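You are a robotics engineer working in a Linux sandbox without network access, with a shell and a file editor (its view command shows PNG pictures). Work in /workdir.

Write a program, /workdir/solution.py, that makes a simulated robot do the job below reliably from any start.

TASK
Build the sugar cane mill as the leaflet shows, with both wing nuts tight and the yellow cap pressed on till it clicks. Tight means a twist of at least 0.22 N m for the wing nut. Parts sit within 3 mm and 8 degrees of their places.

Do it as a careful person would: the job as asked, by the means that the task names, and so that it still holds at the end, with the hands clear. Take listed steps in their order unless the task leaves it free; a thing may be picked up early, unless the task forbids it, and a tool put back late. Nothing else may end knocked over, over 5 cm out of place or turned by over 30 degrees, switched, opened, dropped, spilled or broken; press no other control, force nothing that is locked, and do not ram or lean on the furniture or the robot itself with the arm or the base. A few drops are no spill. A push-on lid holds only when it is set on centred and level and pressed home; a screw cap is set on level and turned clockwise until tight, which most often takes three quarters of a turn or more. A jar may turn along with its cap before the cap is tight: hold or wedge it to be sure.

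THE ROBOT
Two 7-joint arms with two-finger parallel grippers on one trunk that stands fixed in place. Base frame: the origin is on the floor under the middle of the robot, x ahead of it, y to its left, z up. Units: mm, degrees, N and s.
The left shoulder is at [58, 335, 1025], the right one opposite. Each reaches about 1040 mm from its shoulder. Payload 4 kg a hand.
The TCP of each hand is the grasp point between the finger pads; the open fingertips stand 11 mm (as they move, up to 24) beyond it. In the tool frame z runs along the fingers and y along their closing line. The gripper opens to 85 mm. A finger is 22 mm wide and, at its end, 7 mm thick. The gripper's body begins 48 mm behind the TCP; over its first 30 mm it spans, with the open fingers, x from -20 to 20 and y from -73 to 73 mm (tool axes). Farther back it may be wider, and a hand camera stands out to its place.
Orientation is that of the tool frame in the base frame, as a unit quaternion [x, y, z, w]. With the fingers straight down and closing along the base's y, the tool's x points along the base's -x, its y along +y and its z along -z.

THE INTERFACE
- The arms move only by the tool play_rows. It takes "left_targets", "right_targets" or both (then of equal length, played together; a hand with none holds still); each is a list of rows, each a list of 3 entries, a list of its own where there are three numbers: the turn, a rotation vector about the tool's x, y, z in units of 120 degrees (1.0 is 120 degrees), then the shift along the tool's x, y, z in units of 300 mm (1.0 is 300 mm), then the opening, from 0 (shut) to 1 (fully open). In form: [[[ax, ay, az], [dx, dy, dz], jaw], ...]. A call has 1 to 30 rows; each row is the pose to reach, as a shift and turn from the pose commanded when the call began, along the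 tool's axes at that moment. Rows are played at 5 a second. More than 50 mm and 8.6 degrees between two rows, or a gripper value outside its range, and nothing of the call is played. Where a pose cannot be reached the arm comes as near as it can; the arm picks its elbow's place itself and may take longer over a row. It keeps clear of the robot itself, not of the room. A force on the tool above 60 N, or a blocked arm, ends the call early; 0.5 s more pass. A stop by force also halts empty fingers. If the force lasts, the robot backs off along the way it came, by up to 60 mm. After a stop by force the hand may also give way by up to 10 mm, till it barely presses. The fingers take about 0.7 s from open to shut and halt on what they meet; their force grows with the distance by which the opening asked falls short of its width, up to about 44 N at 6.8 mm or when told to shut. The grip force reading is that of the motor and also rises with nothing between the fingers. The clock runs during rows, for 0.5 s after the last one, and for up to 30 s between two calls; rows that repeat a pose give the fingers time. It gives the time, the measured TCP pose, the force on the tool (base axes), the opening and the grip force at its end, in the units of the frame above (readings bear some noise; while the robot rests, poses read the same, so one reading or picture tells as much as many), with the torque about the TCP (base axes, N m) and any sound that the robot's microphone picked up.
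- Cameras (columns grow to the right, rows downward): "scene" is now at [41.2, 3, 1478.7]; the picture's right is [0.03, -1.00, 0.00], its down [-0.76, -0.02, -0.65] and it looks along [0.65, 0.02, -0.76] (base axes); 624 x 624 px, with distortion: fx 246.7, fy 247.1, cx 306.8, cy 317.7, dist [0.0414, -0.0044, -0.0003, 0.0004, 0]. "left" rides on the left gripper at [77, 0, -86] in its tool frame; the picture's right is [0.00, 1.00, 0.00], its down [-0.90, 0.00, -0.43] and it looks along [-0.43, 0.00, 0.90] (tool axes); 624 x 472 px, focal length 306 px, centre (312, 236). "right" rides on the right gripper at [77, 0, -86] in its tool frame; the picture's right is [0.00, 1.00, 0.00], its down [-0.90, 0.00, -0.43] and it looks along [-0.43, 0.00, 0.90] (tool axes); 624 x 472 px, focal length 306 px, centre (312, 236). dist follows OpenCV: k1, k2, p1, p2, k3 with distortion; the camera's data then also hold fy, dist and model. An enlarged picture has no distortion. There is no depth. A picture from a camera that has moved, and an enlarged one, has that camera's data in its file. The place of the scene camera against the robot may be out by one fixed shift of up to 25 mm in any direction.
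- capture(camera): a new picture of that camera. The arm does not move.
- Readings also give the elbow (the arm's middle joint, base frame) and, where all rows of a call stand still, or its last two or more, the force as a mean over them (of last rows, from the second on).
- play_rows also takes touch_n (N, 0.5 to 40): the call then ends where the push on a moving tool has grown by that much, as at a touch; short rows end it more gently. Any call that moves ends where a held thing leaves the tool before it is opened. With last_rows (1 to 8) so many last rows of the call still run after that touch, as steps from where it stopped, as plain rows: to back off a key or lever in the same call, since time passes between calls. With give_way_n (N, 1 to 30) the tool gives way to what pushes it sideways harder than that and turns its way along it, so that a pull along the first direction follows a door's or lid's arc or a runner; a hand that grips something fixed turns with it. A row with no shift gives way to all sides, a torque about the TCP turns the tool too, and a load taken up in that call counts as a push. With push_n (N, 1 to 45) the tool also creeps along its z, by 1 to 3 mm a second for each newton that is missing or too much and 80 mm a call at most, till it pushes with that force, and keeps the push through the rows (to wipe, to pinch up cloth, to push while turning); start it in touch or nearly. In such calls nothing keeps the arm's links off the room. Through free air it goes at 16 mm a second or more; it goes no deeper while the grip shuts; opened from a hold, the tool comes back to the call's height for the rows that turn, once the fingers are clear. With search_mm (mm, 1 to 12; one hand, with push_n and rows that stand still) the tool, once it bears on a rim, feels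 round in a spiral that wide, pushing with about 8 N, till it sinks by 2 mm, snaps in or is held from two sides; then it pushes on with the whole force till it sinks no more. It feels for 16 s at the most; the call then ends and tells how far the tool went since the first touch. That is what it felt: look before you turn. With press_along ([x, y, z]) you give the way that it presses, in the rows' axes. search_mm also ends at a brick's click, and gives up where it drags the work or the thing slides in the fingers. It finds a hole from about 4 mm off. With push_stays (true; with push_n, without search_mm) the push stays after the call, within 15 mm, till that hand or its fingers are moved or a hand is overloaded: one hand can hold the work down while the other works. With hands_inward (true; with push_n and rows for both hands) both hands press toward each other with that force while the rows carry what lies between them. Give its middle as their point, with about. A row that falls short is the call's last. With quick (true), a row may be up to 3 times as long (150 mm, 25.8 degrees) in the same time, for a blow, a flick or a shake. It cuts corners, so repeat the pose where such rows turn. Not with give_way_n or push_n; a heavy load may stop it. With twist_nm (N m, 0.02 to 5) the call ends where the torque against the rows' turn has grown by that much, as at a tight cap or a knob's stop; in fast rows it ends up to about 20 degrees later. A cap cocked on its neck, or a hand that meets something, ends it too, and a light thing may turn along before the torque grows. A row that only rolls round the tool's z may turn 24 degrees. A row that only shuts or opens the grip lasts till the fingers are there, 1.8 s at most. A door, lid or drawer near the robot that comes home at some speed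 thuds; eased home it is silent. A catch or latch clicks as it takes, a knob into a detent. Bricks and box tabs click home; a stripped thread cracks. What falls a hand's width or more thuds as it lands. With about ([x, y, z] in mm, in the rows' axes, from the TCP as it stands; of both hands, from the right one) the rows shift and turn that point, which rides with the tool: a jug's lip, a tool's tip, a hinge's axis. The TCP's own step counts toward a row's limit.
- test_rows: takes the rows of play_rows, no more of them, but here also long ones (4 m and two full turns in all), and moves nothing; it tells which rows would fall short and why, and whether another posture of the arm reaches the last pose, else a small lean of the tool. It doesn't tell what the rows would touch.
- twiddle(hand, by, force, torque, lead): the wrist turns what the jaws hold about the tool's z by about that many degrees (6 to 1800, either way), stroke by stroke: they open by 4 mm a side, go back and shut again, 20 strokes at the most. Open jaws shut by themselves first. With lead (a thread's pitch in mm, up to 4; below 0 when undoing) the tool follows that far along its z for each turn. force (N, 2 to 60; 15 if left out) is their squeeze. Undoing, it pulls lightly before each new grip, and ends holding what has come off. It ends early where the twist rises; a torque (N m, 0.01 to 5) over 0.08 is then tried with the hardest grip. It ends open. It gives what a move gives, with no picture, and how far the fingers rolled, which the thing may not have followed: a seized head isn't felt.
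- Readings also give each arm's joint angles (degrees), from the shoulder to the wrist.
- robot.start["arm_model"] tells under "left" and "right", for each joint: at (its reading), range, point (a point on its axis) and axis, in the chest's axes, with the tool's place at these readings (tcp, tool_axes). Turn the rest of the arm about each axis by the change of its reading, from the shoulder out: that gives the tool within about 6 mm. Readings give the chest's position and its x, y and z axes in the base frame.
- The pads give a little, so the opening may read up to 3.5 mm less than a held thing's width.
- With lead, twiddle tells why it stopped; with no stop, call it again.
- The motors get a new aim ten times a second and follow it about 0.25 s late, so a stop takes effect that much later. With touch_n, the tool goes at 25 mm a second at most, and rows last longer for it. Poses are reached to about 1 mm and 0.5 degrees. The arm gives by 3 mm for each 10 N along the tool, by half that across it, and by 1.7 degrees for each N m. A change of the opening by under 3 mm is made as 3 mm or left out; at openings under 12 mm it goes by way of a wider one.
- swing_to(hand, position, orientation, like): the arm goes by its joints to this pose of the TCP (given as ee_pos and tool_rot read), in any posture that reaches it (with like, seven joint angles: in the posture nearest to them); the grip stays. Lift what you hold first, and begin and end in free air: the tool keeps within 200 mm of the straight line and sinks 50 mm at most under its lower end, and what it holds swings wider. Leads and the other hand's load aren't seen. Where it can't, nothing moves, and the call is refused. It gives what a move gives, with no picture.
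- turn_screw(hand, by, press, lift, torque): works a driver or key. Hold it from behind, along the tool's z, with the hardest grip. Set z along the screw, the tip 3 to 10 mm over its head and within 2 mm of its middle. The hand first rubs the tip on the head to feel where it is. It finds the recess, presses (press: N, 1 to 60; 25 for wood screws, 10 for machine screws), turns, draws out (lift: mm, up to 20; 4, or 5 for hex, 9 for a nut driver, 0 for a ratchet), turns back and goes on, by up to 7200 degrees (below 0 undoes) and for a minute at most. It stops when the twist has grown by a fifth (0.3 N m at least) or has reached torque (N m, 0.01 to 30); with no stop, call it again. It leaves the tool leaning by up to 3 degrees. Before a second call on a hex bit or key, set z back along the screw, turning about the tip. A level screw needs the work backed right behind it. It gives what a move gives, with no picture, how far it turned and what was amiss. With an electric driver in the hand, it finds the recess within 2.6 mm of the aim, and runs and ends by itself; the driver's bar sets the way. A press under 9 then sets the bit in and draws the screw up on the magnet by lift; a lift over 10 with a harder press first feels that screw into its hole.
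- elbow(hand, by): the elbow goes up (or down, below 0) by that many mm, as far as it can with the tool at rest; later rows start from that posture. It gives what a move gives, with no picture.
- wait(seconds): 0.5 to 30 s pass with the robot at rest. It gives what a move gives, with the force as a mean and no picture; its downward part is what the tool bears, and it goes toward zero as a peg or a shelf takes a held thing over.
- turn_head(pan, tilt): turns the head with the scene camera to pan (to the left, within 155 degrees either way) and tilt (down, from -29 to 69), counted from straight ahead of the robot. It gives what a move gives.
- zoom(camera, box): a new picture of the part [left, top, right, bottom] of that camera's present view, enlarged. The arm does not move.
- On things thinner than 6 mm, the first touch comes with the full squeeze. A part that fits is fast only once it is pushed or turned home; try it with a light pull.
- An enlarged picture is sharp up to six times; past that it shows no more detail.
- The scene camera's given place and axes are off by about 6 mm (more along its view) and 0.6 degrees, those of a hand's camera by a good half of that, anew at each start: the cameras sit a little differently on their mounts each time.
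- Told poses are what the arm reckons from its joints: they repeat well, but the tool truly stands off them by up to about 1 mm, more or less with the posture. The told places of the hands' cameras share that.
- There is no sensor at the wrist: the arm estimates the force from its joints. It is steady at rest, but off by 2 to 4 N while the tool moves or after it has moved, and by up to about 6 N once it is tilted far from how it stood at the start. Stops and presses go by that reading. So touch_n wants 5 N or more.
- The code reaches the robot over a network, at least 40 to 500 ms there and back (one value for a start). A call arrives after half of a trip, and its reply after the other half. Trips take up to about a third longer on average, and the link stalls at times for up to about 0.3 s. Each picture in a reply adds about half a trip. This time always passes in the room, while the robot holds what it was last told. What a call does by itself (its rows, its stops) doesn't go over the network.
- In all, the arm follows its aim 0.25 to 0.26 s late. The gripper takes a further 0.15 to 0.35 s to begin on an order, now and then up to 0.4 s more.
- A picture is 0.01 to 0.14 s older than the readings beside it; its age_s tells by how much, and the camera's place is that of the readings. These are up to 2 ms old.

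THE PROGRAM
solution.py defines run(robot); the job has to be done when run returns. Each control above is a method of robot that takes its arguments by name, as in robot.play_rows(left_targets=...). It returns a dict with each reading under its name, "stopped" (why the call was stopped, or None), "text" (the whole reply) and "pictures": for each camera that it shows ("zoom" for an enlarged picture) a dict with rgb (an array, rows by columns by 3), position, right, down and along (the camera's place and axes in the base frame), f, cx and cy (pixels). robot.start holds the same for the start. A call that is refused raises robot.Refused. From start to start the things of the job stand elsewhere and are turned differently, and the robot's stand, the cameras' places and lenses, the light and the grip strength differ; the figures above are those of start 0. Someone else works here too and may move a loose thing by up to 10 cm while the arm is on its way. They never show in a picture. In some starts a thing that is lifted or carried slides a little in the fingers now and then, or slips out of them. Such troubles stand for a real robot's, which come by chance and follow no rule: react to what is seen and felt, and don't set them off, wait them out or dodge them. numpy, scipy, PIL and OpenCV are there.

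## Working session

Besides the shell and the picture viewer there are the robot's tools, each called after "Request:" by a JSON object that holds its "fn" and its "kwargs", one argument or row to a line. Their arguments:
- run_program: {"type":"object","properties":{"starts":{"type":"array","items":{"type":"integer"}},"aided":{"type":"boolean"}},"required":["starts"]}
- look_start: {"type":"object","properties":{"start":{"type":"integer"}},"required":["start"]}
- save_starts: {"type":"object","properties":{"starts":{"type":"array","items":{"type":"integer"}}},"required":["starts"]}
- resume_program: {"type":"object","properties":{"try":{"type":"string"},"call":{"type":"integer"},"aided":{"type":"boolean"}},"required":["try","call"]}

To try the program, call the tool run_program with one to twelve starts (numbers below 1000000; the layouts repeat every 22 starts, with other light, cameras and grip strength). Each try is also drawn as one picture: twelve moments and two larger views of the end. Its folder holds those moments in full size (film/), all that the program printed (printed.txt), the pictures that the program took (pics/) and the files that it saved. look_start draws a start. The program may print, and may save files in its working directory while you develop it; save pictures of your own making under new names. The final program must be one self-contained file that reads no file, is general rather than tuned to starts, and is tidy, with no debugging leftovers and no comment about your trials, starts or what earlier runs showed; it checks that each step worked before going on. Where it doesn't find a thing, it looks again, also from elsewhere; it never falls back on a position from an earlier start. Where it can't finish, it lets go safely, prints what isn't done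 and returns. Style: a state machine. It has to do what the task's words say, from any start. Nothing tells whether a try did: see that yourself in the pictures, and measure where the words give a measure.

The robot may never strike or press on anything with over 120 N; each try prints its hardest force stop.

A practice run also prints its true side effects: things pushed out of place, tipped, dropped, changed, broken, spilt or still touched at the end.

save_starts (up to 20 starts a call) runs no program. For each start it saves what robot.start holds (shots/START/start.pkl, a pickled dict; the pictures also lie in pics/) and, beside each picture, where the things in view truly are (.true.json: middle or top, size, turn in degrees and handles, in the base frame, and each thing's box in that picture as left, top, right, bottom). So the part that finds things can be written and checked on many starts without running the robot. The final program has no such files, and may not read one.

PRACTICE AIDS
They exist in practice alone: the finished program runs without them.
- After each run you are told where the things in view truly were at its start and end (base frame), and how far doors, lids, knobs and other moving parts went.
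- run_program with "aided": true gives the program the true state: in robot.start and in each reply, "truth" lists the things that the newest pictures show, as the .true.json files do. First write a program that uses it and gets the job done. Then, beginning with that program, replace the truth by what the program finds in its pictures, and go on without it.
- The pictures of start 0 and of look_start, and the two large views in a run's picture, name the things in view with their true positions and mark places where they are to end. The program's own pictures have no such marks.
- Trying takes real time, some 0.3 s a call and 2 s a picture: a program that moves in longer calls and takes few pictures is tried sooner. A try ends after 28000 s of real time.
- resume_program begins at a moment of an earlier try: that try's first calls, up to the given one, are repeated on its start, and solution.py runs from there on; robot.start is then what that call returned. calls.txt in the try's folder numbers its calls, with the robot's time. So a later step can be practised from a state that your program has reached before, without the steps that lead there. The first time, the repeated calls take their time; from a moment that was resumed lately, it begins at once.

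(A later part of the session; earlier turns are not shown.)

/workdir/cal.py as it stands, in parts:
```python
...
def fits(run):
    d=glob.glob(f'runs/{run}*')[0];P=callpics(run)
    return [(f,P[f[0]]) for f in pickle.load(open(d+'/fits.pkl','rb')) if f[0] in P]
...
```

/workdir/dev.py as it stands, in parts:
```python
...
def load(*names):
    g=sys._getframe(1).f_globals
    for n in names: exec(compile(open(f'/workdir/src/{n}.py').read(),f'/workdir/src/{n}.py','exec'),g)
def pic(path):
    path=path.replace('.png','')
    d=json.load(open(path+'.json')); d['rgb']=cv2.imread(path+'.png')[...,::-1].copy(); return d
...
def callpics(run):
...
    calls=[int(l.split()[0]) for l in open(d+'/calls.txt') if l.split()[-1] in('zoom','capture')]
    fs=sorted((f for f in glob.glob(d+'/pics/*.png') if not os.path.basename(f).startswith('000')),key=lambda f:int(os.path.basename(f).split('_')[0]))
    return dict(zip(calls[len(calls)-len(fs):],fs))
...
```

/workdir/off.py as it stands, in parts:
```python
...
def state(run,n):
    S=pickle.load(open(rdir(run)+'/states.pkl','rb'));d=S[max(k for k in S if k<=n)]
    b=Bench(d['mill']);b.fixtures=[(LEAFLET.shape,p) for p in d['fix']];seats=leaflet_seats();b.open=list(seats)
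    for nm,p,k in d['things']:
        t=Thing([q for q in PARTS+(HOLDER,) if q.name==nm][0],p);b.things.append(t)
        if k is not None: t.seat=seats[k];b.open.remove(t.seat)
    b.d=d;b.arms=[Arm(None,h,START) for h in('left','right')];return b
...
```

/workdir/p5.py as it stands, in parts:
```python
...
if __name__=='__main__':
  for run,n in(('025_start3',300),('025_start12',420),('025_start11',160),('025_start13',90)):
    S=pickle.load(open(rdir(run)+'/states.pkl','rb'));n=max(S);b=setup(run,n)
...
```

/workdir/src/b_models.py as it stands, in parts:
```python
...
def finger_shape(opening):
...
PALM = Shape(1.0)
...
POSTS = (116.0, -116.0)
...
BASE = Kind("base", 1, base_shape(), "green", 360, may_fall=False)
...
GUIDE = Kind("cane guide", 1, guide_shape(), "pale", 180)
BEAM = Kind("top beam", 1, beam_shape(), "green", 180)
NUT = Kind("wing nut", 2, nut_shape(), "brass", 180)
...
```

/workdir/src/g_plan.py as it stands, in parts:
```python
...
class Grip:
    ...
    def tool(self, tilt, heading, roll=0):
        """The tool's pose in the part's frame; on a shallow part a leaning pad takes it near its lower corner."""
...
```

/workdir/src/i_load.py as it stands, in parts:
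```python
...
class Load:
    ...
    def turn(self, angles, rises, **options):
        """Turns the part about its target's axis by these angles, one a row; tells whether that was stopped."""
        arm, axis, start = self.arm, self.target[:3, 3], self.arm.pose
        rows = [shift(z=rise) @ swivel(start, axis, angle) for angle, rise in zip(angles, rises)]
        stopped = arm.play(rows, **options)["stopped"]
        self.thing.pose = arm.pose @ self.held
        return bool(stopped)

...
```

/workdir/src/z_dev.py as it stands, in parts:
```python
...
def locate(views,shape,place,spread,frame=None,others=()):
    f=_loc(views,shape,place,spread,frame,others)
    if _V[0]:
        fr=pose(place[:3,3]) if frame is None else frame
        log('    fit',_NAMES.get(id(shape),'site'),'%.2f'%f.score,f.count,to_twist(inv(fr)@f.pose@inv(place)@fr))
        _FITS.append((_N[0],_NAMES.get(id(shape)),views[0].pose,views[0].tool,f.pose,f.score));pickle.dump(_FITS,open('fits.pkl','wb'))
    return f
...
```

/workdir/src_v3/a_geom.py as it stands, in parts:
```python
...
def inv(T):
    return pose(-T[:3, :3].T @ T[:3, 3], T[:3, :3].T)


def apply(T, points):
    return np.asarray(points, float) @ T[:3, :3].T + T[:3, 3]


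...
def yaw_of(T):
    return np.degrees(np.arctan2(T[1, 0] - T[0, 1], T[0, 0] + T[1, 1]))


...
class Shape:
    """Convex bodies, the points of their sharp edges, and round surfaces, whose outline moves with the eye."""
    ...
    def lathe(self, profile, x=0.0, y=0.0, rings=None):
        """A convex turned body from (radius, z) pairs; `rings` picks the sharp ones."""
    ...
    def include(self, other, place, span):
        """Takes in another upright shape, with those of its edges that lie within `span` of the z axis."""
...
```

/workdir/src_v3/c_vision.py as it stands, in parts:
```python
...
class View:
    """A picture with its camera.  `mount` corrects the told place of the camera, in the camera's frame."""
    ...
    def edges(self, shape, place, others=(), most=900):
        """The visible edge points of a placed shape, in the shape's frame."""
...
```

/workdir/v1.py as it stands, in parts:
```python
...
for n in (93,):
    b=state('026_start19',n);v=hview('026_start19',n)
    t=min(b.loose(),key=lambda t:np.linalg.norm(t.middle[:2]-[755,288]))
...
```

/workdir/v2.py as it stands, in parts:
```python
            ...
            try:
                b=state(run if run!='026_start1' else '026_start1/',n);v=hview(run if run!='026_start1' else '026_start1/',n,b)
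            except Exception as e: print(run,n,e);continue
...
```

```bash
cd /workdir && cat off.py dev.py v3.py; cat src/c_vision.py
```

```text
from dev import *
import re
load('a_geom','b_models','c_vision','d_colour','e_motion','f_bench','g_plan','h_scout','i_load','j_job')
START=pickle.load(open('shots/0/start.pkl','rb'))
def rdir(run): return min(glob.glob(f'runs/{run.rstrip("/")}*'),key=len)
def state(run,n):
    S=pickle.load(open(rdir(run)+'/states.pkl','rb'));d=S[max(k for k in S if k<=n)]
    b=Bench(d['mill']);b.fixtures=[(LEAFLET.shape,p) for p in d['fix']];seats=leaflet_seats();b.open=list(seats)
    for nm,p,k in d['things']:
        t=Thing([q for q in PARTS+(HOLDER,) if q.name==nm][0],p);b.things.append(t)
        if k is not None: t.seat=seats[k];b.open.remove(t.seat)
    b.d=d;b.arms=[Arm(None,h,START) for h in('left','right')];return b
def hview(run,n,b=None,sag=True):
    b=b or state(run,n);p=pic(callpics(run)[n]);last={}
    for l in open(rdir(run)+'/log.txt'):
        m=re.match(r' *(\d+) +[\d.]+ +([lr]) \w+ \d+ .*?\[([-\d. ]+)\] w([\d.]+)',l)
        if m and int(m.group(1))<=n: last[m.group(2)]=(np.array(m.group(3).split(),float),float(m.group(4)))
    s=min(last,key=lambda s:np.linalg.norm(last[s][0]-p['position']));i='lr'.index(s)
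    v=View(p,b.d['mounts'][i]);g=b.d.get('sag',(0,0))[i]*sag
    v.pose,v.tool=shift(z=-g)@v.pose,shift(z=-g)@v.told@inv(CAMERA_MOUNT);v.opening=last[s][1]
    v.blockers=[(finger_shape(round(v.opening)),v.tool),(PALM,v.tool)];return v
import json,pickle,glob,os,sys
import numpy as np, cv2
np.set_printoptions(precision=2,suppress=True,linewidth=170)
def load(*names):
    g=sys._getframe(1).f_globals
    for n in names: exec(compile(open(f'/workdir/src/{n}.py').read(),f'/workdir/src/{n}.py','exec'),g)
def pic(path):
    path=path.replace('.png','')
    d=json.load(open(path+'.json')); d['rgb']=cv2.imread(path+'.png')[...,::-1].copy(); return d
def overlay(view,items,k=2,others=(),crop=None):
    im=cv2.resize(view.rgb,None,fx=k,fy=k,interpolation=cv2.INTER_CUBIC)
    im=(255*(im/255.)**0.7).astype(np.uint8)
    allp=[]
    for n,(shape,place) in enumerate(items):
        p,t=view.edges(shape,place,others,most=99999)
        uv=(view.project(p@place[:3,:3].T+place[:3,3])+0.5)*k-0.5
        allp.append(uv)
        for u,v in uv: cv2.circle(im,(int(round(u*16)),int(round(v*16))),16,[(0,255,255),(255,0,255),(255,255,0),(255,128,0)][n%4],-1,cv2.LINE_AA,4)
    if crop is not None and len(np.vstack(allp)):
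        a=np.vstack(allp);lo=np.maximum(a.min(0)-crop,0).astype(int);hi=(a.max(0)+crop).astype(int);im=im[lo[1]:hi[1],lo[0]:hi[0]]
    return im
def tile(ims,out,cols,size=None):
    if size: ims=[cv2.resize(i,None,fx=min(size[0]/i.shape[1],size[1]/i.shape[0]),fy=min(size[0]/i.shape[1],size[1]/i.shape[0]),interpolation=cv2.INTER_AREA) for i in ims]
    w=max(i.shape[1] for i in ims);h=max(i.shape[0] for i in ims);rows=(len(ims)+cols-1)//cols
    S=np.zeros((h*rows,w*cols,3),np.uint8)
    for k,i in enumerate(ims): S[(k//cols)*h:(k//cols)*h+i.shape[0],(k%cols)*w:(k%cols)*w+i.shape[1]]=i
    cv2.imwrite(out,S[...,::-1])
def callpics(run):
    d=min(glob.glob(f'/workdir/runs/{run.rstrip("/")}*'),key=len)
    calls=[int(l.split()[0]) for l in open(d+'/calls.txt') if l.split()[-1] in('zoom','capture')]
    fs=sorted((f for f in glob.glob(d+'/pics/*.png') if not os.path.basename(f).startswith('000')),key=lambda f:int(os.path.basename(f).split('_')[0]))
    return dict(zip(calls[len(calls)-len(fs):],fs))
def show(run,ns,cols=3,size=(500,380),out='/tmp/a.png'):
    P=callpics(run);ims=[]
    for n in ns:
        im=np.ascontiguousarray((255*(pic(P[n])['rgb']/255.)**0.7).astype(np.uint8));cv2.putText(im,str(n),(5,25),0,0.9,(255,255,0),2);ims.append(im)
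    tile(ims,out,cols,size)
from off import *
run='030_start24';b=state('029_start24',207);print('mill',b.mill[:3,3],yaw_of(b.mill),[to_twist(m) for m in b.d['mounts']],b.d['sag'])
F=pickle.load(open(rdir(run)+'/fits.pkl','rb'));seat=[s for s in b.open if s.kind is BEAM][0];site=b.site(seat);ims=[]
P=callpics(run)
for n,name,cam,tool,place,score in F:
    if n in (218,221,242):
        v=View(pic(P[n]));v.pose=cam;v.tool=tool
        print(n,name,place[:3,3],'yaw %.2f'%yaw_of(place),'lean %.1f'%lean_of(place),'tool',tool[:3,3])
        if name is None:
            beam=b.loose(BEAM)[0];prev=[f for f in F if f[0]==217][0];oth=[(BEAM.shape,prev[4])]
            v.blockers=[(finger_shape(42),tool),(PALM,tool)]
            for sp in ([4.5,4.5,0,0,0,3],[4.5,4.5,4,0,0,3],[4.5,4.5,4,2,2,3]):
                f=locate([v],site,b.mill@seat.pose,sp,None,oth);print('  ',round(f.score,3),f.pose[:3,3],'%.2f'%yaw_of(f.pose),to_twist(inv(place)@f.pose))
            ims.append(overlay(v,[(site,place)],2,oth))
        else: ims.append(overlay(v,[(BEAM.shape,place)],2))
tile([ims[0][:,200:900],ims[1][:,300:900]],'/tmp/a.png',2)


# ------------------------------------------------------------------ pictures and edge fits

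class View:
    """A picture with its camera.  `mount` corrects the told place of the camera, in the camera's frame."""

    def __init__(self, picture, mount=np.eye(4)):
        self.rgb = np.ascontiguousarray(picture["rgb"], np.uint8)
        axes = np.array([picture["right"], picture["down"], picture["along"]], float).T
        self.told = pose(picture["position"], Rotation.from_matrix(axes).as_matrix())
        self.pose = self.told @ mount
        self.focal = np.array([picture["f"], picture.get("fy", picture["f"])], float)
        self.centre = np.array([picture["cx"], picture["cy"]], float) - 0.5
        self.distortion = None if picture.get("dist") is None else np.array(picture["dist"], float)
        self.size = np.array(self.rgb.shape[1::-1])
        self.log = np.log(self.rgb.astype(np.float32) + 24)
        self.blockers, self.tool = [], None
        self._maps = None

    @property
    def pixels(self):
        return np.stack(np.meshgrid(*map(np.arange, self.size)), -1)

    @property
    def eye(self):
        return self.pose[:3, 3]

    def project(self, points):
        local = (np.asarray(points, float) - self.eye) @ self.pose[:3, :3]
        xy = local[..., :2] / np.maximum(local[..., 2:], 1.0)
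        if self.distortion is not None:
            r2 = np.minimum(np.sum(xy ** 2, -1, keepdims=True), 4.0)
            xy = xy * (1 + self.distortion[0] * r2 + self.distortion[1] * r2 ** 2)
        return xy * self.focal + self.centre

    def ground(self, pixels, z):
        """Where the rays of these pixels meet the level z."""
        xy = straight = (np.asarray(pixels, float) - self.centre) / self.focal
        if self.distortion is not None:
            for _ in range(6):
                r2 = np.sum(xy ** 2, -1, keepdims=True)
                xy = straight / (1 + self.distortion[0] * r2 + self.distortion[1] * r2 ** 2)
        rays = np.concatenate([xy, np.ones_like(xy[..., :1])], -1) @ self.pose[:3, :3].T
        return self.eye + rays * (z - self.eye[2]) / np.minimum(rays[..., 2:], -1e-3)

    def shows(self, pixels, border=3):
        return np.all((pixels >= border) & (pixels <= self.size - 1 - border), -1)

    def scale(self, point):
        """Pixels per mm at that point."""
        return self.focal[0] / max((point - self.eye) @ self.pose[:3, 2], 1.0)

    def unhidden(self, points, others=()):
        free = np.ones(len(points), bool)
        for shape, place in list(self.blockers) + list(others):
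            back = inv(place)
            eye, local = apply(back, self.eye), apply(back, points)
            for solid in shape.solids:
                free[free] = solid.chord(eye, local[free], 0.4) < 1.2
        return free

    def edges(self, shape, place, others=(), most=900):
        """The visible edge points of a placed shape, in the shape's frame."""
        points, tangents = shape.edges_from(apply(inv(place), self.eye))
        keep = np.flatnonzero(self.shows(self.project(apply(place, points))))
        keep = keep[self.unhidden(apply(place, points[keep]), others)]
        if len(keep) > most:
            keep = keep[np.linspace(0, len(keep) - 1, most).astype(int)]
        return points[keep], tangents[keep]

    def noise(self):
        return self.edge_maps()[1]

    def edge_maps(self):
        """For a weak and a strong threshold and for 8 directions: the distance to the nearest edge."""
        if self._maps is None:
            smooth = cv2.GaussianBlur(self.log, (0, 0), 1.0)
            gx = cv2.Sobel(smooth, cv2.CV_32F, 1, 0, scale=1 / 8)
            gy = cv2.Sobel(smooth, cv2.CV_32F, 0, 1, scale=1 / 8)
            xx, xy, yy = (gx * gx).mean(2), (gx * gy).mean(2), (gy * gy).mean(2)
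            angle = 0.5 * np.arctan2(2 * xy, xx - yy)
            strength = np.sqrt(0.5 * (xx + yy + np.hypot(xx - yy, 2 * xy)))
            floor = max(float(np.percentile(strength, 35)), 0.0025)
            gain = 100 * np.minimum(strength / floor, 300)
            thin = cv2.Canny((gain * np.cos(angle)).astype(np.int16), (gain * np.sin(angle)).astype(np.int16),
                             300, 300, L2gradient=True) > 0
            maps = np.empty((2, 8) + thin.shape, np.float32)
            for way in range(8):
                aligned = thin & (np.abs(wrap(np.degrees(angle) - 22.5 * way, 180)) < 22.5)
                for level, least in enumerate((3, 9)):
                    gaps = np.uint8(~(aligned & (strength > least * floor)))
                    maps[level, way] = cv2.distanceTransform(gaps, cv2.DIST_L2, 3)
            self._maps = maps, floor
        return self._maps

    def normals(self, points, tangents):
        pixels = self.project(points)
        along = self.project(points + 0.1 * tangents) - pixels
        along /= np.maximum(np.linalg.norm(along, axis=-1, keepdims=True), 1e-9)
        return pixels, along[..., ::-1] * [1, -1]

    def steps_across(self, pixels, normals, reach):
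        """The edges on each normal within `reach` pixels: their offsets, and weights from 0 to 1."""
        span = np.arange(-reach - 3, reach + 4, dtype=np.float32)
        profile = 0
        for side in (-1.5, 0.0, 1.5):
            middle = pixels + side * normals[:, ::-1] * [1, -1]
            grid = (middle[:, None] + span[None, :, None] * normals[:, None]).astype(np.float32)
            profile = profile + cv2.remap(self.log, grid, None, cv2.INTER_CUBIC, borderMode=cv2.BORDER_REPLICATE)
        slope = np.sqrt(np.mean(gaussian_filter1d(profile / 3, 0.9, axis=1, order=1) ** 2, 2))
        left, mid, right = slope[:, 2:-4], slope[:, 3:-3], slope[:, 4:-2]
        offsets = span[3:-3] + np.clip(0.5 * (right - left) / np.maximum(2 * mid - left - right, 1e-9), -1, 1)
        weights = mid ** 2 / (mid ** 2 + (3.5 * self.noise()) ** 2)
        return offsets, np.where((mid > left) & (mid >= right), weights, 0)


class Fit:
    """A fitted pose; `score` is the share of the model's visible edges that the pictures bear out."""

    def __init__(self, place, score, count):
        self.pose, self.score, self.count = place, score, count

    @property
    def evidence(self):
        """Ranks different shapes: edges that are there count for a fit, and missing ones against it."""
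        return (self.score - 0.45) * self.count


def moved(place, frame, twist):
    return frame @ from_twist(twist) @ inv(frame) @ place


def search(views, shape, place, spread, frame=None, others=(), keep=1):
    """A wide search round `place`: `spread` bounds the six shifts and turns in `frame`.  Gives the best poses."""
    frame = pose(place[:3, 3]) if frame is None else frame
    spread = np.array(spread, float)
    data = []
    for view in views:
        points, tangents = view.edges(shape, place, others, 260)
        if len(points):
            local = inv(frame) @ place
            data.append((view, apply(local, points), tangents @ local[:3, :3].T, view.scale(frame[:3, 3])))
    if not data:
        return [place]

    def scores(twists, blur):
        spin = frame[:3, :3] @ Rotation.from_rotvec(twists[:, 3:], degrees=True).as_matrix()
        total = 0
        for view, points, tangents, scale in data:
            world = points @ spin.transpose(0, 2, 1) + apply(frame, twists[:, :3])[:, None]
            pixels, normals = view.normals(world, tangents @ spin.transpose(0, 2, 1))
            way = np.rint(np.arctan2(normals[..., 1], normals[..., 0]) * 8 / np.pi).astype(int) % 8
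            u, v = np.moveaxis(np.clip(np.rint(pixels).astype(int), 0, view.size - 1), -1, 0)
            gaps = view.edge_maps()[0][:, way, v, u] / max(blur * scale, 1.0)
            total = total + np.sum(np.mean(1 / (1 + gaps ** 2), 0) * view.shows(pixels, 0), 1)
        return total

    random = np.random.default_rng(0)
    radius = np.median(np.linalg.norm(data[0][1], axis=1))
    per_mm = np.r_[np.ones(3), np.full(3, 57.3 / radius)]
    twists = random.uniform(-1, 1, (2500, 6)) * spread
    twists[0] = 0
    blur = np.clip(np.max(spread / per_mm) / 5, 0.5, 3.0)
    for _ in range(5):
        seeds = []
        for twist in twists[np.argsort(-scores(twists, blur))[:200]]:
            if len(seeds) < 10 and all(np.max(np.abs(twist - seed) / per_mm) > 0.7 * blur for seed in seeds):
                seeds.append(twist)
        jitter = random.normal(size=(len(seeds), 60, 6)) * np.minimum(0.7 * blur * per_mm, spread / 2)
        jitter[:, 0] = 0
        twists = np.clip((np.array(seeds)[:, None] + jitter).reshape(-1, 6), -spread, spread)
        blur = max(0.65 * blur, 0.25)
    return [moved(place, frame, seed) for seed in seeds[:keep]]


def refine(views, shape, place, sigma, frame=None, others=(), prior=None, reach=0.8):
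    """Pulls the shape's edges onto the nearest edges of the pictures; `sigma` ties it to the pose `prior`."""
    prior = place if prior is None else prior
    frame = pose(prior[:3, 3]) if frame is None else frame
    stiffness = np.diag(1 / np.maximum(sigma, 1e-3) ** 2)
    twist = to_twist(inv(frame) @ place @ inv(prior) @ frame)
    support = np.zeros(0)
    for width in (reach, reach / 2, reach / 4, 0.0):
        place = moved(prior, frame, twist)
        found = []
        for view in views:
            points, tangents = view.edges(shape, place, others)
            if len(points) < 5:
                continue
            pixels, normals = view.normals(apply(place, points), tangents @ place[:3, :3].T)
            scale = view.scale(apply(place, points).mean(0))
            blur = max(width * scale, 0.1 * scale, 0.8)
            offsets, weights = view.steps_across(pixels, normals, int(3 * blur) + 2)
            slopes = np.stack([
                np.sum((view.project(apply(moved(prior, frame, twist + 0.01 * d), points)) - pixels) * normals, 1) / 0.01
                for d in np.eye(6)], 1)
            found.append((offsets, weights, slopes, blur, scale))
        if not found:
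            return Fit(place, 0.0, 0)
        step = np.zeros(6)
        for _ in range(5):
            lhs, rhs, support = stiffness.copy(), -stiffness @ twist, []
            for offsets, weights, slopes, blur, scale in found:
                miss = offsets - (slopes @ step)[:, None]
                likely = weights * np.exp(-0.5 * (miss / blur) ** 2)
                best = np.arange(len(miss)), likely.argmax(1)
                trust = likely[best] * min(1.0, 40 / len(miss)) / (0.5 * blur) ** 2
                lhs += slopes.T @ (slopes * trust[:, None])
                rhs += slopes.T @ (trust * offsets[best])
                support.append((weights * np.exp(-0.5 * (miss / max(1.2, 0.2 * scale)) ** 2)).max(1))
            step = np.linalg.solve(lhs, rhs)
        twist, support = twist + step, np.concatenate(support)
    return Fit(moved(prior, frame, twist), float(support.mean()), len(support))


def locate(views, shape, place, spread, frame=None, others=()):
    """The pose within about `spread` of `place` that fits the pictures best."""
    frame = pose(place[:3, 3]) if frame is None else frame
    seeds = search(views, shape, place, spread, frame, others, keep=3)
    fits = [refine(views, shape, seed, spread, frame, others, place) for seed in seeds]
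    return max(fits, key=lambda fit: fit.score)
```

```bash
cd /workdir && cat > v4.py <<'E'
from off import *
cases=[('025_start3',243),('026_start1',169),('026_start12',202),('026_start13',170),('026_start15',162),('026_start17',158),('026_start19',234),('026_start25',164),('026_start9',196),('029_start24',207),('029_start28',174),('029_start33',186),('029_start36',239),('029_start37',179),('029_start40',166)]
def ends(a,b):
    # offsets of the two stud holes of b in frame a: along, lateral
    d=[apply(inv(a)@b@turn('z',180*(abs(yaw_of(inv(a)@b))>90)),[x,0,0])[:2]-[x,0] for x in(116,-116)]
    return '(%4.1f |%4.1f %4.1f)'%(d[0][0],d[0][1],d[1][1])
for run,n0 in cases:
    b=state(run,n0);F=[f for f in pickle.load(open(rdir(run)+'/fits.pkl','rb')) if f[0]>=n0]
    seat=[s for s in b.open if s.kind is BEAM][0];P=callpics(run)
    k=[i for i,f in enumerate(F) if f[1] is None][0];n,_,cam,tool,sock,score=F[k]
    held=max([f for f in F[:k] if f[0]==F[k-1][0]],key=lambda f:f[5])
    v=View(pic(P[n]));v.pose=cam;v.tool=tool;v.blockers=[(finger_shape(42),tool),(PALM,tool)]
    place=b.mill@seat.pose;oth=[(BEAM.shape,held[4])]+[t.body for t in b.things if t.kind is not BEAM]
    base=Shape(1.0);base.include(BASE.shape,inv(seat.pose),135)
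    f=locate([v],base,place,[4.5,4.5,0,0,0,3],None,oth)
    posts=Shape(1.0)
    for y in POSTS:
        posts.pitch=2.0;posts.lathe([(10,-40),(10,-.5),(9.5,0)],y,0,rings=[2]);posts.pitch=.7;posts.lathe([(4,0),(4,24),(3,25)],y,0)
    pts,_=v.edges(posts,place,oth);
    g=locate([v],posts,place,[4.5,4.5,0,0,0,.6],None,oth)
    j=k+1
    while j<len(F) and F[j][1]=='top beam': j+=1
    last=[x for x in F[k+1:j] if x[0]==F[j-1][0]][0]
    far=np.sign(apply(inv(place),tool[:3,3]-77*tool[:3,0])[0]-apply(inv(place),tool[:3,3])[0])
    print(run[4:],'far%+d'%far,'mill',ends(sock,place),'base',ends(sock,f.pose),'%.2f'%f.score,'posts',ends(sock,g.pose),'%.2f'%g.score,(pts[:,0]>0).sum(),(pts[:,0]<0).sum(),'seated',ends(sock,last[4]),'%.2f'%last[5])
E
python v4.py
```

```text
start3 far-1 mill (-0.8 |-0.9  0.4) base ( 1.0 |-0.0  0.2) 0.85 posts ( 0.9 |-0.0  1.1) 0.87 195 0 seated ( 0.2 | 0.6  1.1) 0.79
start1 far+1 mill (-0.2 | 0.9  0.4) base ( 0.1 | 1.1 -0.1) 0.88 posts ( 0.1 | 0.4 -0.2) 0.86 0 131 seated (-0.2 | 0.6 -0.5) 0.79
start12 far+1 mill (-0.0 |-2.2  1.0) base (-0.6 |-1.5  2.3) 0.83 posts (-1.1 |-1.9  1.2) 0.80 27 0 seated (-0.4 |-0.2  1.1) 0.81
start13 far+1 mill ( 1.3 | 0.6  0.0) base ( 0.4 | 0.8  0.5) 0.80 posts ( 0.3 | 0.7  0.1) 0.86 27 0 seated (-0.3 | 0.0 -0.2) 0.81
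start15 far-1 mill (-0.9 |-0.5 -1.2) base (-0.9 |-0.3 -0.2) 0.84 posts (-1.0 |-0.3 -1.0) 0.87 151 0 seated ( 0.5 | 0.1  0.1) 0.78
start17 far+1 mill (-0.3 | 0.0  1.0) base (-0.3 | 0.3  1.5) 0.77 posts (-0.3 | 0.0  1.0) 0.00 0 0 seated (-0.8 |-0.5  0.8) 0.78
start19 far+1 mill ( 1.3 | 0.5  0.0) base ( 0.3 | 0.8  0.8) 0.77 posts ( 1.3 | 0.5  0.0) 0.00 0 0 seated (-0.2 |-0.5 -0.3) 0.76
start25 far-1 mill ( 0.3 |-1.1 -0.2) base ( 0.1 | 0.1  0.6) 0.83 posts (-0.1 | 0.0  0.8) 0.87 189 0 seated (-1.0 | 0.5  1.1) 0.75
start9 far+1 mill ( 0.6 | 0.8  0.3) base ( 0.1 | 1.0  0.8) 0.74 posts ( 0.6 | 0.8  0.3) 0.00 0 0 seated ( 0.5 | 0.1 -0.5) 0.69
start24 far-1 mill (-0.6 |-0.2  1.1) base (-0.1 | 0.2  1.3) 0.85 posts (-0.2 | 0.2  1.4) 0.90 163 0 seated ( 0.1 |-1.3 -1.4) 0.85
start28 far-1 mill (-0.4 |-0.3  1.8) base (-0.6 | 0.0  1.9) 0.91 posts (-0.7 | 0.1  2.1) 0.92 74 0 seated (-1.1 |-0.8  1.5) 0.75
start33 far-1 mill ( 0.2 |-0.2  0.1) base ( 0.3 | 0.2  0.1) 0.77 posts (-0.2 |-0.0  0.3) 0.77 0 69 seated ( 0.9 | 0.5  0.1) 0.77
start36 far+1 mill ( 0.3 |-1.9 -1.0) base (-0.1 | 0.0  0.2) 0.84 posts (-0.2 |-1.0  0.1) 0.84 0 184 seated ( 0.2 |-1.1  0.1) 0.75
start37 far-1 mill ( 0.2 |-0.5  1.2) base ( 0.1 |-0.3  2.2) 0.83 posts (-0.2 | 0.6  2.1) 0.86 33 0 seated (-0.6 |-0.8  1.9) 0.77
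start40 far+1 mill ( 0.5 |-0.4  1.3) base ( 0.6 |-1.0  1.1) 0.67 posts ( 0.3 |-1.6 -0.1) 0.67 0 35 seated ( 0.2 |-0.7  0.6) 0.73
```

```bash
cd /workdir && grep -n "def include" -A14 src/a_geom.py; grep -n "def swivel" -A5 src/a_geom.py; cat ed.py; cat src/h_scout.py
```

```text
232:    def include(self, other, place, span):
233-        """Takes in another upright shape, with those of its edges that lie within `span` of the z axis."""
234-        points = apply(place, other.points)
235-        near = np.hypot(points[:, 0], points[:, 1]) < span
236-        self._add(points[near], other.tangents[near] @ place[:3, :3].T, other.sunk[near])
237-        rounds = [(*apply(place, centre), radius, slope) for *centre, radius, slope in other.rounds]
238-        self.rounds += [(x, y, z, radius, slope) for x, y, z, radius, slope in rounds if np.hypot(x, y) + radius < span]
239-        self.solids += [Solid(apply(place, solid.points), solid.colour) for solid in other.solids]
240-
241-    def hull_points(self):
242-        return np.vstack([solid.points for solid in self.solids])
243-
244-    def skin(self, pitch):
245-        return np.vstack([solid.skin(pitch) for solid in self.solids])
246-
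87:def swivel(T, point, angle):
88-    """The pose turned about the vertical through a point."""
89-    return pose(point) @ turn("z", angle) @ pose(-np.asarray(point)) @ T
90-
91-
92-def between(A, B, share):
def sub(f,a,b):
    f='/workdir/src/'+f if '/' not in f else f
    s=open(f).read();assert s.count(a)==1,(f,a[:60],s.count(a));open(f,'w').write(s.replace(a,b))
def between(f,a,b,new):
    f='/workdir/src/'+f
    s=open(f).read();assert s.count(a)==1,(f,a,s.count(a));i=s.index(a);j=s.index(b,i+1) if b else len(s);open(f,'w').write(s[:i]+new+s[j:])


# ------------------------------------------------------------------ finding things

class Scout:
    """Moves the arms through free air, and looks for the mill and its parts."""

    def __init__(self, robot):
        self.readings = dict(robot.start)
        self.arms = [Arm(robot, side, self.readings) for side in ("left", "right")]
        self.head = Head(self.arms, self.readings)
        self.bench, self.homes = None, {}

    def make_room(self, arm):
        for other in self.arms:
            if other is not arm and not other.parked:
                self.park(other)

    def park(self, arm):
        self.travel(arm, self.homes[arm])
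        arm.parked = True

    def travel(self, arm, goal, opening=None):
        """Takes an empty hand to a pose; a flipped wrist is first swung back, high over the bench."""
        if arm.flipped:
            pan = np.clip(bearing(self.bench.mill[:3, 3] - arm.shoulder), -35, 35)
            aloft = hand_pose(arm.shoulder + apply(turn("z", pan), [430, 0, 30]), pan)
            self.cross(arm, aloft)
            arm.swing(aloft)
        self.cross(arm, goal, opening)

    def cross(self, arm, goal, opening=None):
        """Takes an empty hand up, across and down."""
        skin = hand_skin(round(max(arm.opening, opening or 0)))
        for roaming in (105, 30, 0):
            if stops := route(arm, self.bench.relief(roaming=roaming), skin, arm.pose, goal):
                arm.run(eased(arm.pose, stops[0], 36))
                return arm.follow(stops, 40, opening, after=eased(stops[-1], goal, 36))
        raise Trouble(f"the {arm.side} arm has no free way")

    def overlook(self, target, distance, slant=0, side=0, arms=None):
        """Takes a hand to where its camera sees a spot from `slant` degrees off the vertical and `side` degrees round."""
        relief, choices = self.bench.relief(roaming=30), []
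        for arm, heading, tilt, farther in itertools.product(arms or self.arms, range(-90, 91, 30), range(-10, 61, 10), (0, 40, 90, 150)):
            tool = hand_pose((0, 0, 0), yaw_of(self.bench.mill) + heading, tilt)
            camera = tool @ CAMERA_MOUNT
            sight = camera[:3, :3] @ unit(np.array([0, -0.27, 1]))
            tool = pose(target - (distance + farther) * sight - camera[:3, 3]) @ tool
            cost = ((np.degrees(np.arccos(-sight[2])) - slant) / 15) ** 2 + ((heading - side) / 40) ** 2
            cost += arm.strain(tool) + 0.5 * arm.parked + farther / 60
            if np.isfinite(cost) and relief.rise(tool, hand_skin(85)) < -15:
                choices.append((cost, arm, tool))
        for _, arm, tool in sorted(choices, key=lambda choice: choice[0])[:6]:
            if route(arm, relief, hand_skin(85), arm.pose, tool):
                with contextlib.suppress(Trouble):
                    self.make_room(arm)
                    self.travel(arm, tool, FULL_OPENING)
                    return arm
        return None

    def view_of(self, *where, **how):
        arm = self.overlook(*where, **how)
        return arm and arm.look()

    def sweeping(self, target, distance):
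        """Takes one hand to straight above a spot, then to either side of that; gives the arm at each stop."""
        if arm := self.overlook(target, distance):
            yield arm
            above, relief = arm.pose, self.bench.relief(roaming=30)
            base = 0.4 * np.linalg.norm(apply(above, CAMERA_MOUNT[:3, 3]) - target)
            for way in (above[:3, 1], -above[:3, 1]):
                for tool in (pose(share * base * way + rise * UP) @ above for share in (1, 0.6) for rise in (0, 40, 90)):
                    if np.isfinite(arm.strain(tool)) and relief.rise(tool, hand_skin(85)) < -15:
                        with contextlib.suppress(Trouble):
                            self.travel(arm, tool)
                            yield arm
                        break

    def pose_on(self, point, opening, ways):
        """The arm and tool pose for fingertips on a point, and the first of these level `ways` that they can go from there."""
        relief, skin, choices = self.bench.relief(), hand_skin(opening), []
        asides = [0 * UP, *at_height(circle(5, 4 * any(map(np.any, ways))), 0)]
        for heading, tilt, roll in itertools.product(ALL_ROUND, (0, 5, 10, 20, 30, 45, -15, -30), (0, 20, -20)):
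            tool = hand_pose((0, 0, 0), heading, tilt, roll)
            tips = apply(tool, skin)
            tool = pose(point - np.average(tips, 0, np.exp(3 * (tips[:, 2].min() - tips[:, 2])))) @ tool
            for aside in itertools.islice((aside for aside in asides if relief.rise(pose(aside) @ tool, skin, 3) < 4), 1):
                cost = (tilt / 5) ** 2 + (roll / 3) ** 2 + aside @ aside
                choices += [(cost + arm.strain(tool) + arm.strain(shift(z=HOVER) @ tool) + arm.parked
                             + apart(arm.pose, tool)[1] / 90, arm, pose(aside) @ tool) for arm in self.arms]
        choices = sorted((choice for choice in choices if np.isfinite(choice[0])), key=lambda choice: choice[0])
        for way, (_, arm, tool) in itertools.product(ways, choices[:40]):
            tools = (pose(share * way) @ tool for share in np.linspace(1, 0, 12))
            if all(relief.rise(there, skin, 3) < 4 and np.isfinite(arm.strain(there)) for there in tools):
                return arm, tool, way
        raise Trouble("no hand reaches the spot that is to be touched")

    def poke(self, point, opening=0, ways=(0 * UP,)):
        """Sets a hand's fingertips lightly on a point, from above.  Gives what `pose_on` chose."""
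        arm, tool, way = self.pose_on(point, opening, ways)
        self.make_room(arm)
        self.travel(arm, shift(z=12) @ tool, opening)
        if not arm.feel(shift(z=-12) @ tool, 8.0):
            raise Trouble("the fingertips met nothing")
        return arm, tool, way

    def spot_base(self):
        """The rough pose of the green base in the scene camera's picture."""
        for pan, tilt in ((None, None), (0, 50), (40, 45), (-40, 45), (80, 45), (-80, 45)):
            if pan is not None:
                self.head.face(pan, tilt)
            view = self.head.frame
            ground = view.ground(view.pixels, USUAL_DECK - DECK)
            near = np.abs(np.hypot(ground[..., 0], ground[..., 1]) - 700) < 300
            maps = {colour: values * near for colour, values in colour_maps(view, near & (ground[..., 0] > 100)).items()}
            guesses = [guess for pixel, _ in blobs(view, maps["green"], USUAL_DECK, 4000)[:4]
                       for guess in match(view, maps, BASE, np.eye(4), pixel, USUAL_DECK, 90)]
            score, place = max(guesses, key=lambda guess: guess[0], default=(0.0, None))
            if score > 0.45:
                facing = abs(wrap(yaw_of(place) - bearing(place[:3, 3]))) < 90
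                return place if facing else slide(view, maps, BASE, spun(BASE, place, 180), 30)[1]
        raise Trouble("the mill's base is not in sight")

    def fit_base(self, view, reach, spread):
        maps = self.bench.maps(view, [])
        guesses = [slide(view, maps, BASE, spun(BASE, self.bench.mill, angle), reach) for angle in range(-8, 9, 2)]
        guesses.sort(key=lambda guess: -guess[0])
        return max((locate([view], BASE.shape, place, spread) for _, place in guesses[:3]), key=lambda fit: fit.score)

    def home_for(self, arm):
        """A tool pose that is out of the way of the other arm and of the scene camera."""
        relief, wanted = self.bench.relief(roaming=30), 45 * arm.sign + yaw_of(self.bench.mill)
        for off in sorted(range(-90, 91, 10), key=abs):
            tool = hand_pose(arm.shoulder + apply(turn("z", wanted + off), [400, 0, -20]), wanted + off)
            if all(relief.rise(shift(*xy) @ tool, hand_skin(85)) < -30 for xy in circle(45, 8)):
                return tool
        raise Trouble(f"the {arm.side} arm has no room to stand by")

    def stand_by(self):
        """Swings the arms home, and finds how their cameras sit."""
        for arm in self.arms:
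            self.homes[arm] = self.home_for(arm)
            arm.swing(self.homes[arm])
            arm.calibrate()
            arm.parked = True

    def halves(self):
        return [self.head.look(apply(self.bench.mill, corners(-200, 300, y - 295, y + 295, -DECK, -DECK))) for y in (-295, 295)]

    def measure_base(self):
        """Looks at the base with each hand: the first one finds its pose, the second how much higher it sees things."""
        bench, first = self.bench, None
        for arm in sorted(self.arms, key=lambda arm: np.linalg.norm(arm.shoulder - bench.mill[:3, 3])):
            for side in (0, 40, -40):
                view = self.view_of(bench.mill[:3, 3], 340, side=side, arms=[arm])
                if view and (fit := self.fit_base(view, 10 if first else 55, [8, 8, 5, 0.3, 0.3, 2])).score > 0.6:
                    if first:
                        arm.correct(fit.pose[2, 3] - bench.mill[2, 3])
                    else:
                        first, bench.mill = view, pose(fit.pose[:3, 3]) @ turn("z", yaw_of(fit.pose))
                    break
        if not first:
            raise Trouble("the hands' cameras do not show the base clearly")
        return first

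    def survey(self):
        """Finds the base, the leaflet and the parts, and the scene camera's true place."""
        bench = self.bench = Bench(self.spot_base())
        behind = Shape(1.0)
        behind.block(corners(150, 480, -420, 420, 0, 240))
        bench.fixtures = [(behind, bench.mill)]
        self.stand_by()
        self.head.face(bearing(bench.mill[:3, 3]), 50)
        far = self.head.look(apply(bench.mill, corners(-130, 130, -200, 200, -DECK, 100)))
        rough = self.fit_base(far, 40, [8, 8, 8, 0.6, 0.6, 2])
        if rough.score < 0.5:
            raise Trouble("the scene camera does not show the base clearly")
        bench.mill = pose([*rough.pose[:2, 3], USUAL_DECK]) @ turn("z", yaw_of(rough.pose))
        back = self.head.look(apply(bench.mill, corners(170, 400, -380, 380, -DECK, 230)))
        views = self.halves()
        near = self.measure_base()
        seen = locate([far], BASE.shape, pose(rough.pose[:3, 3], bench.mill[:3, :3]), [10, 10, 10, 0.5, 0.5, 0.5]).pose
        self.head.mount = inv(far.told) @ bench.mill @ inv(seen) @ far.told
        for view in views + [back]:
            view.pose = view.told @ self.head.mount
        fits = [locate([back], LEAFLET.shape, bench.mill @ shift(x, y, -DECK), [45, 45, 1, 0.2, 0.2, 20])
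                for x in (205, 265) for y in range(-240, 241, 80)]
        leaflet = max(fits, key=lambda fit: fit.score)
        if leaflet.score > 0.65:
            bench.fixtures = [(LEAFLET.shape, leaflet.pose)]
        for view in views + [near]:
            bench.scan(view)
        bench.lost.clear()

    def examine(self, thing):
        """Looks closely, from three places, at a thing that has fallen.  Gives what it turns out to be; None if unclear."""
        bench, radius, views = self.bench, thing.kind.radius, []
        for arm in self.sweeping(thing.middle, 140 + 1.5 * radius):
            if not views:
                bench.review(arm.look())
            views.append(arm.look(thing.middle + at_height(circle(radius + 65, 8), 0)))
        bench.forget(thing)
        if found := views and bench.trace(views, bench.alike(thing.kind), thing):
            bench.lost.remove(thing)
            found.doubtful = False
        return found or None

    def take_in(self, views, kinds):
        """Looks for missing things in the newest picture, and for those of these kinds in the last three together."""
        self.bench.scan(views[-1])
        for kind in set(kinds) & set(self.bench.missing()) if len(views) > 1 else ():
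            self.bench.trace(views[-3:], [kind])

    def look_for(self, lost):
        """Looks round the place where a thing was last seen."""
        bench, views = self.bench, []
        for arm in self.sweeping(np.r_[lost.middle[:2], bench.level + DECK], 280):
            views.append(arm.look())
            self.take_in(views, [lost.kind])
            if lost.kind not in bench.missing():
                return
        if views:
            bench.sweep(views, lost)

    def tour(self):
        """Pictures of the whole bench, one after the other: from the head, then from all over."""
        self.make_room(None)
        yield from self.halves()
        spots = ((0, 0), (120, 0), (100, 300), (0, 400), (-130, 150), (-130, -150), (0, -400), (100, -300))
        for slant, side in ((10, 0), (35, 0), (30, 70), (30, -70)):
            yield from filter(None, (self.view_of(apply(self.bench.mill, [*spot, -DECK]), 380, slant, side) for spot in spots))

    def search(self, kinds):
        """Looks all round until none of these kinds is missing any more."""
        views, tour = [], self.tour()
        while set(kinds) & set(self.bench.missing()) and (view := next(tour, None)):
            views = views[-2:] + [view]
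            self.take_in(views, kinds)
```

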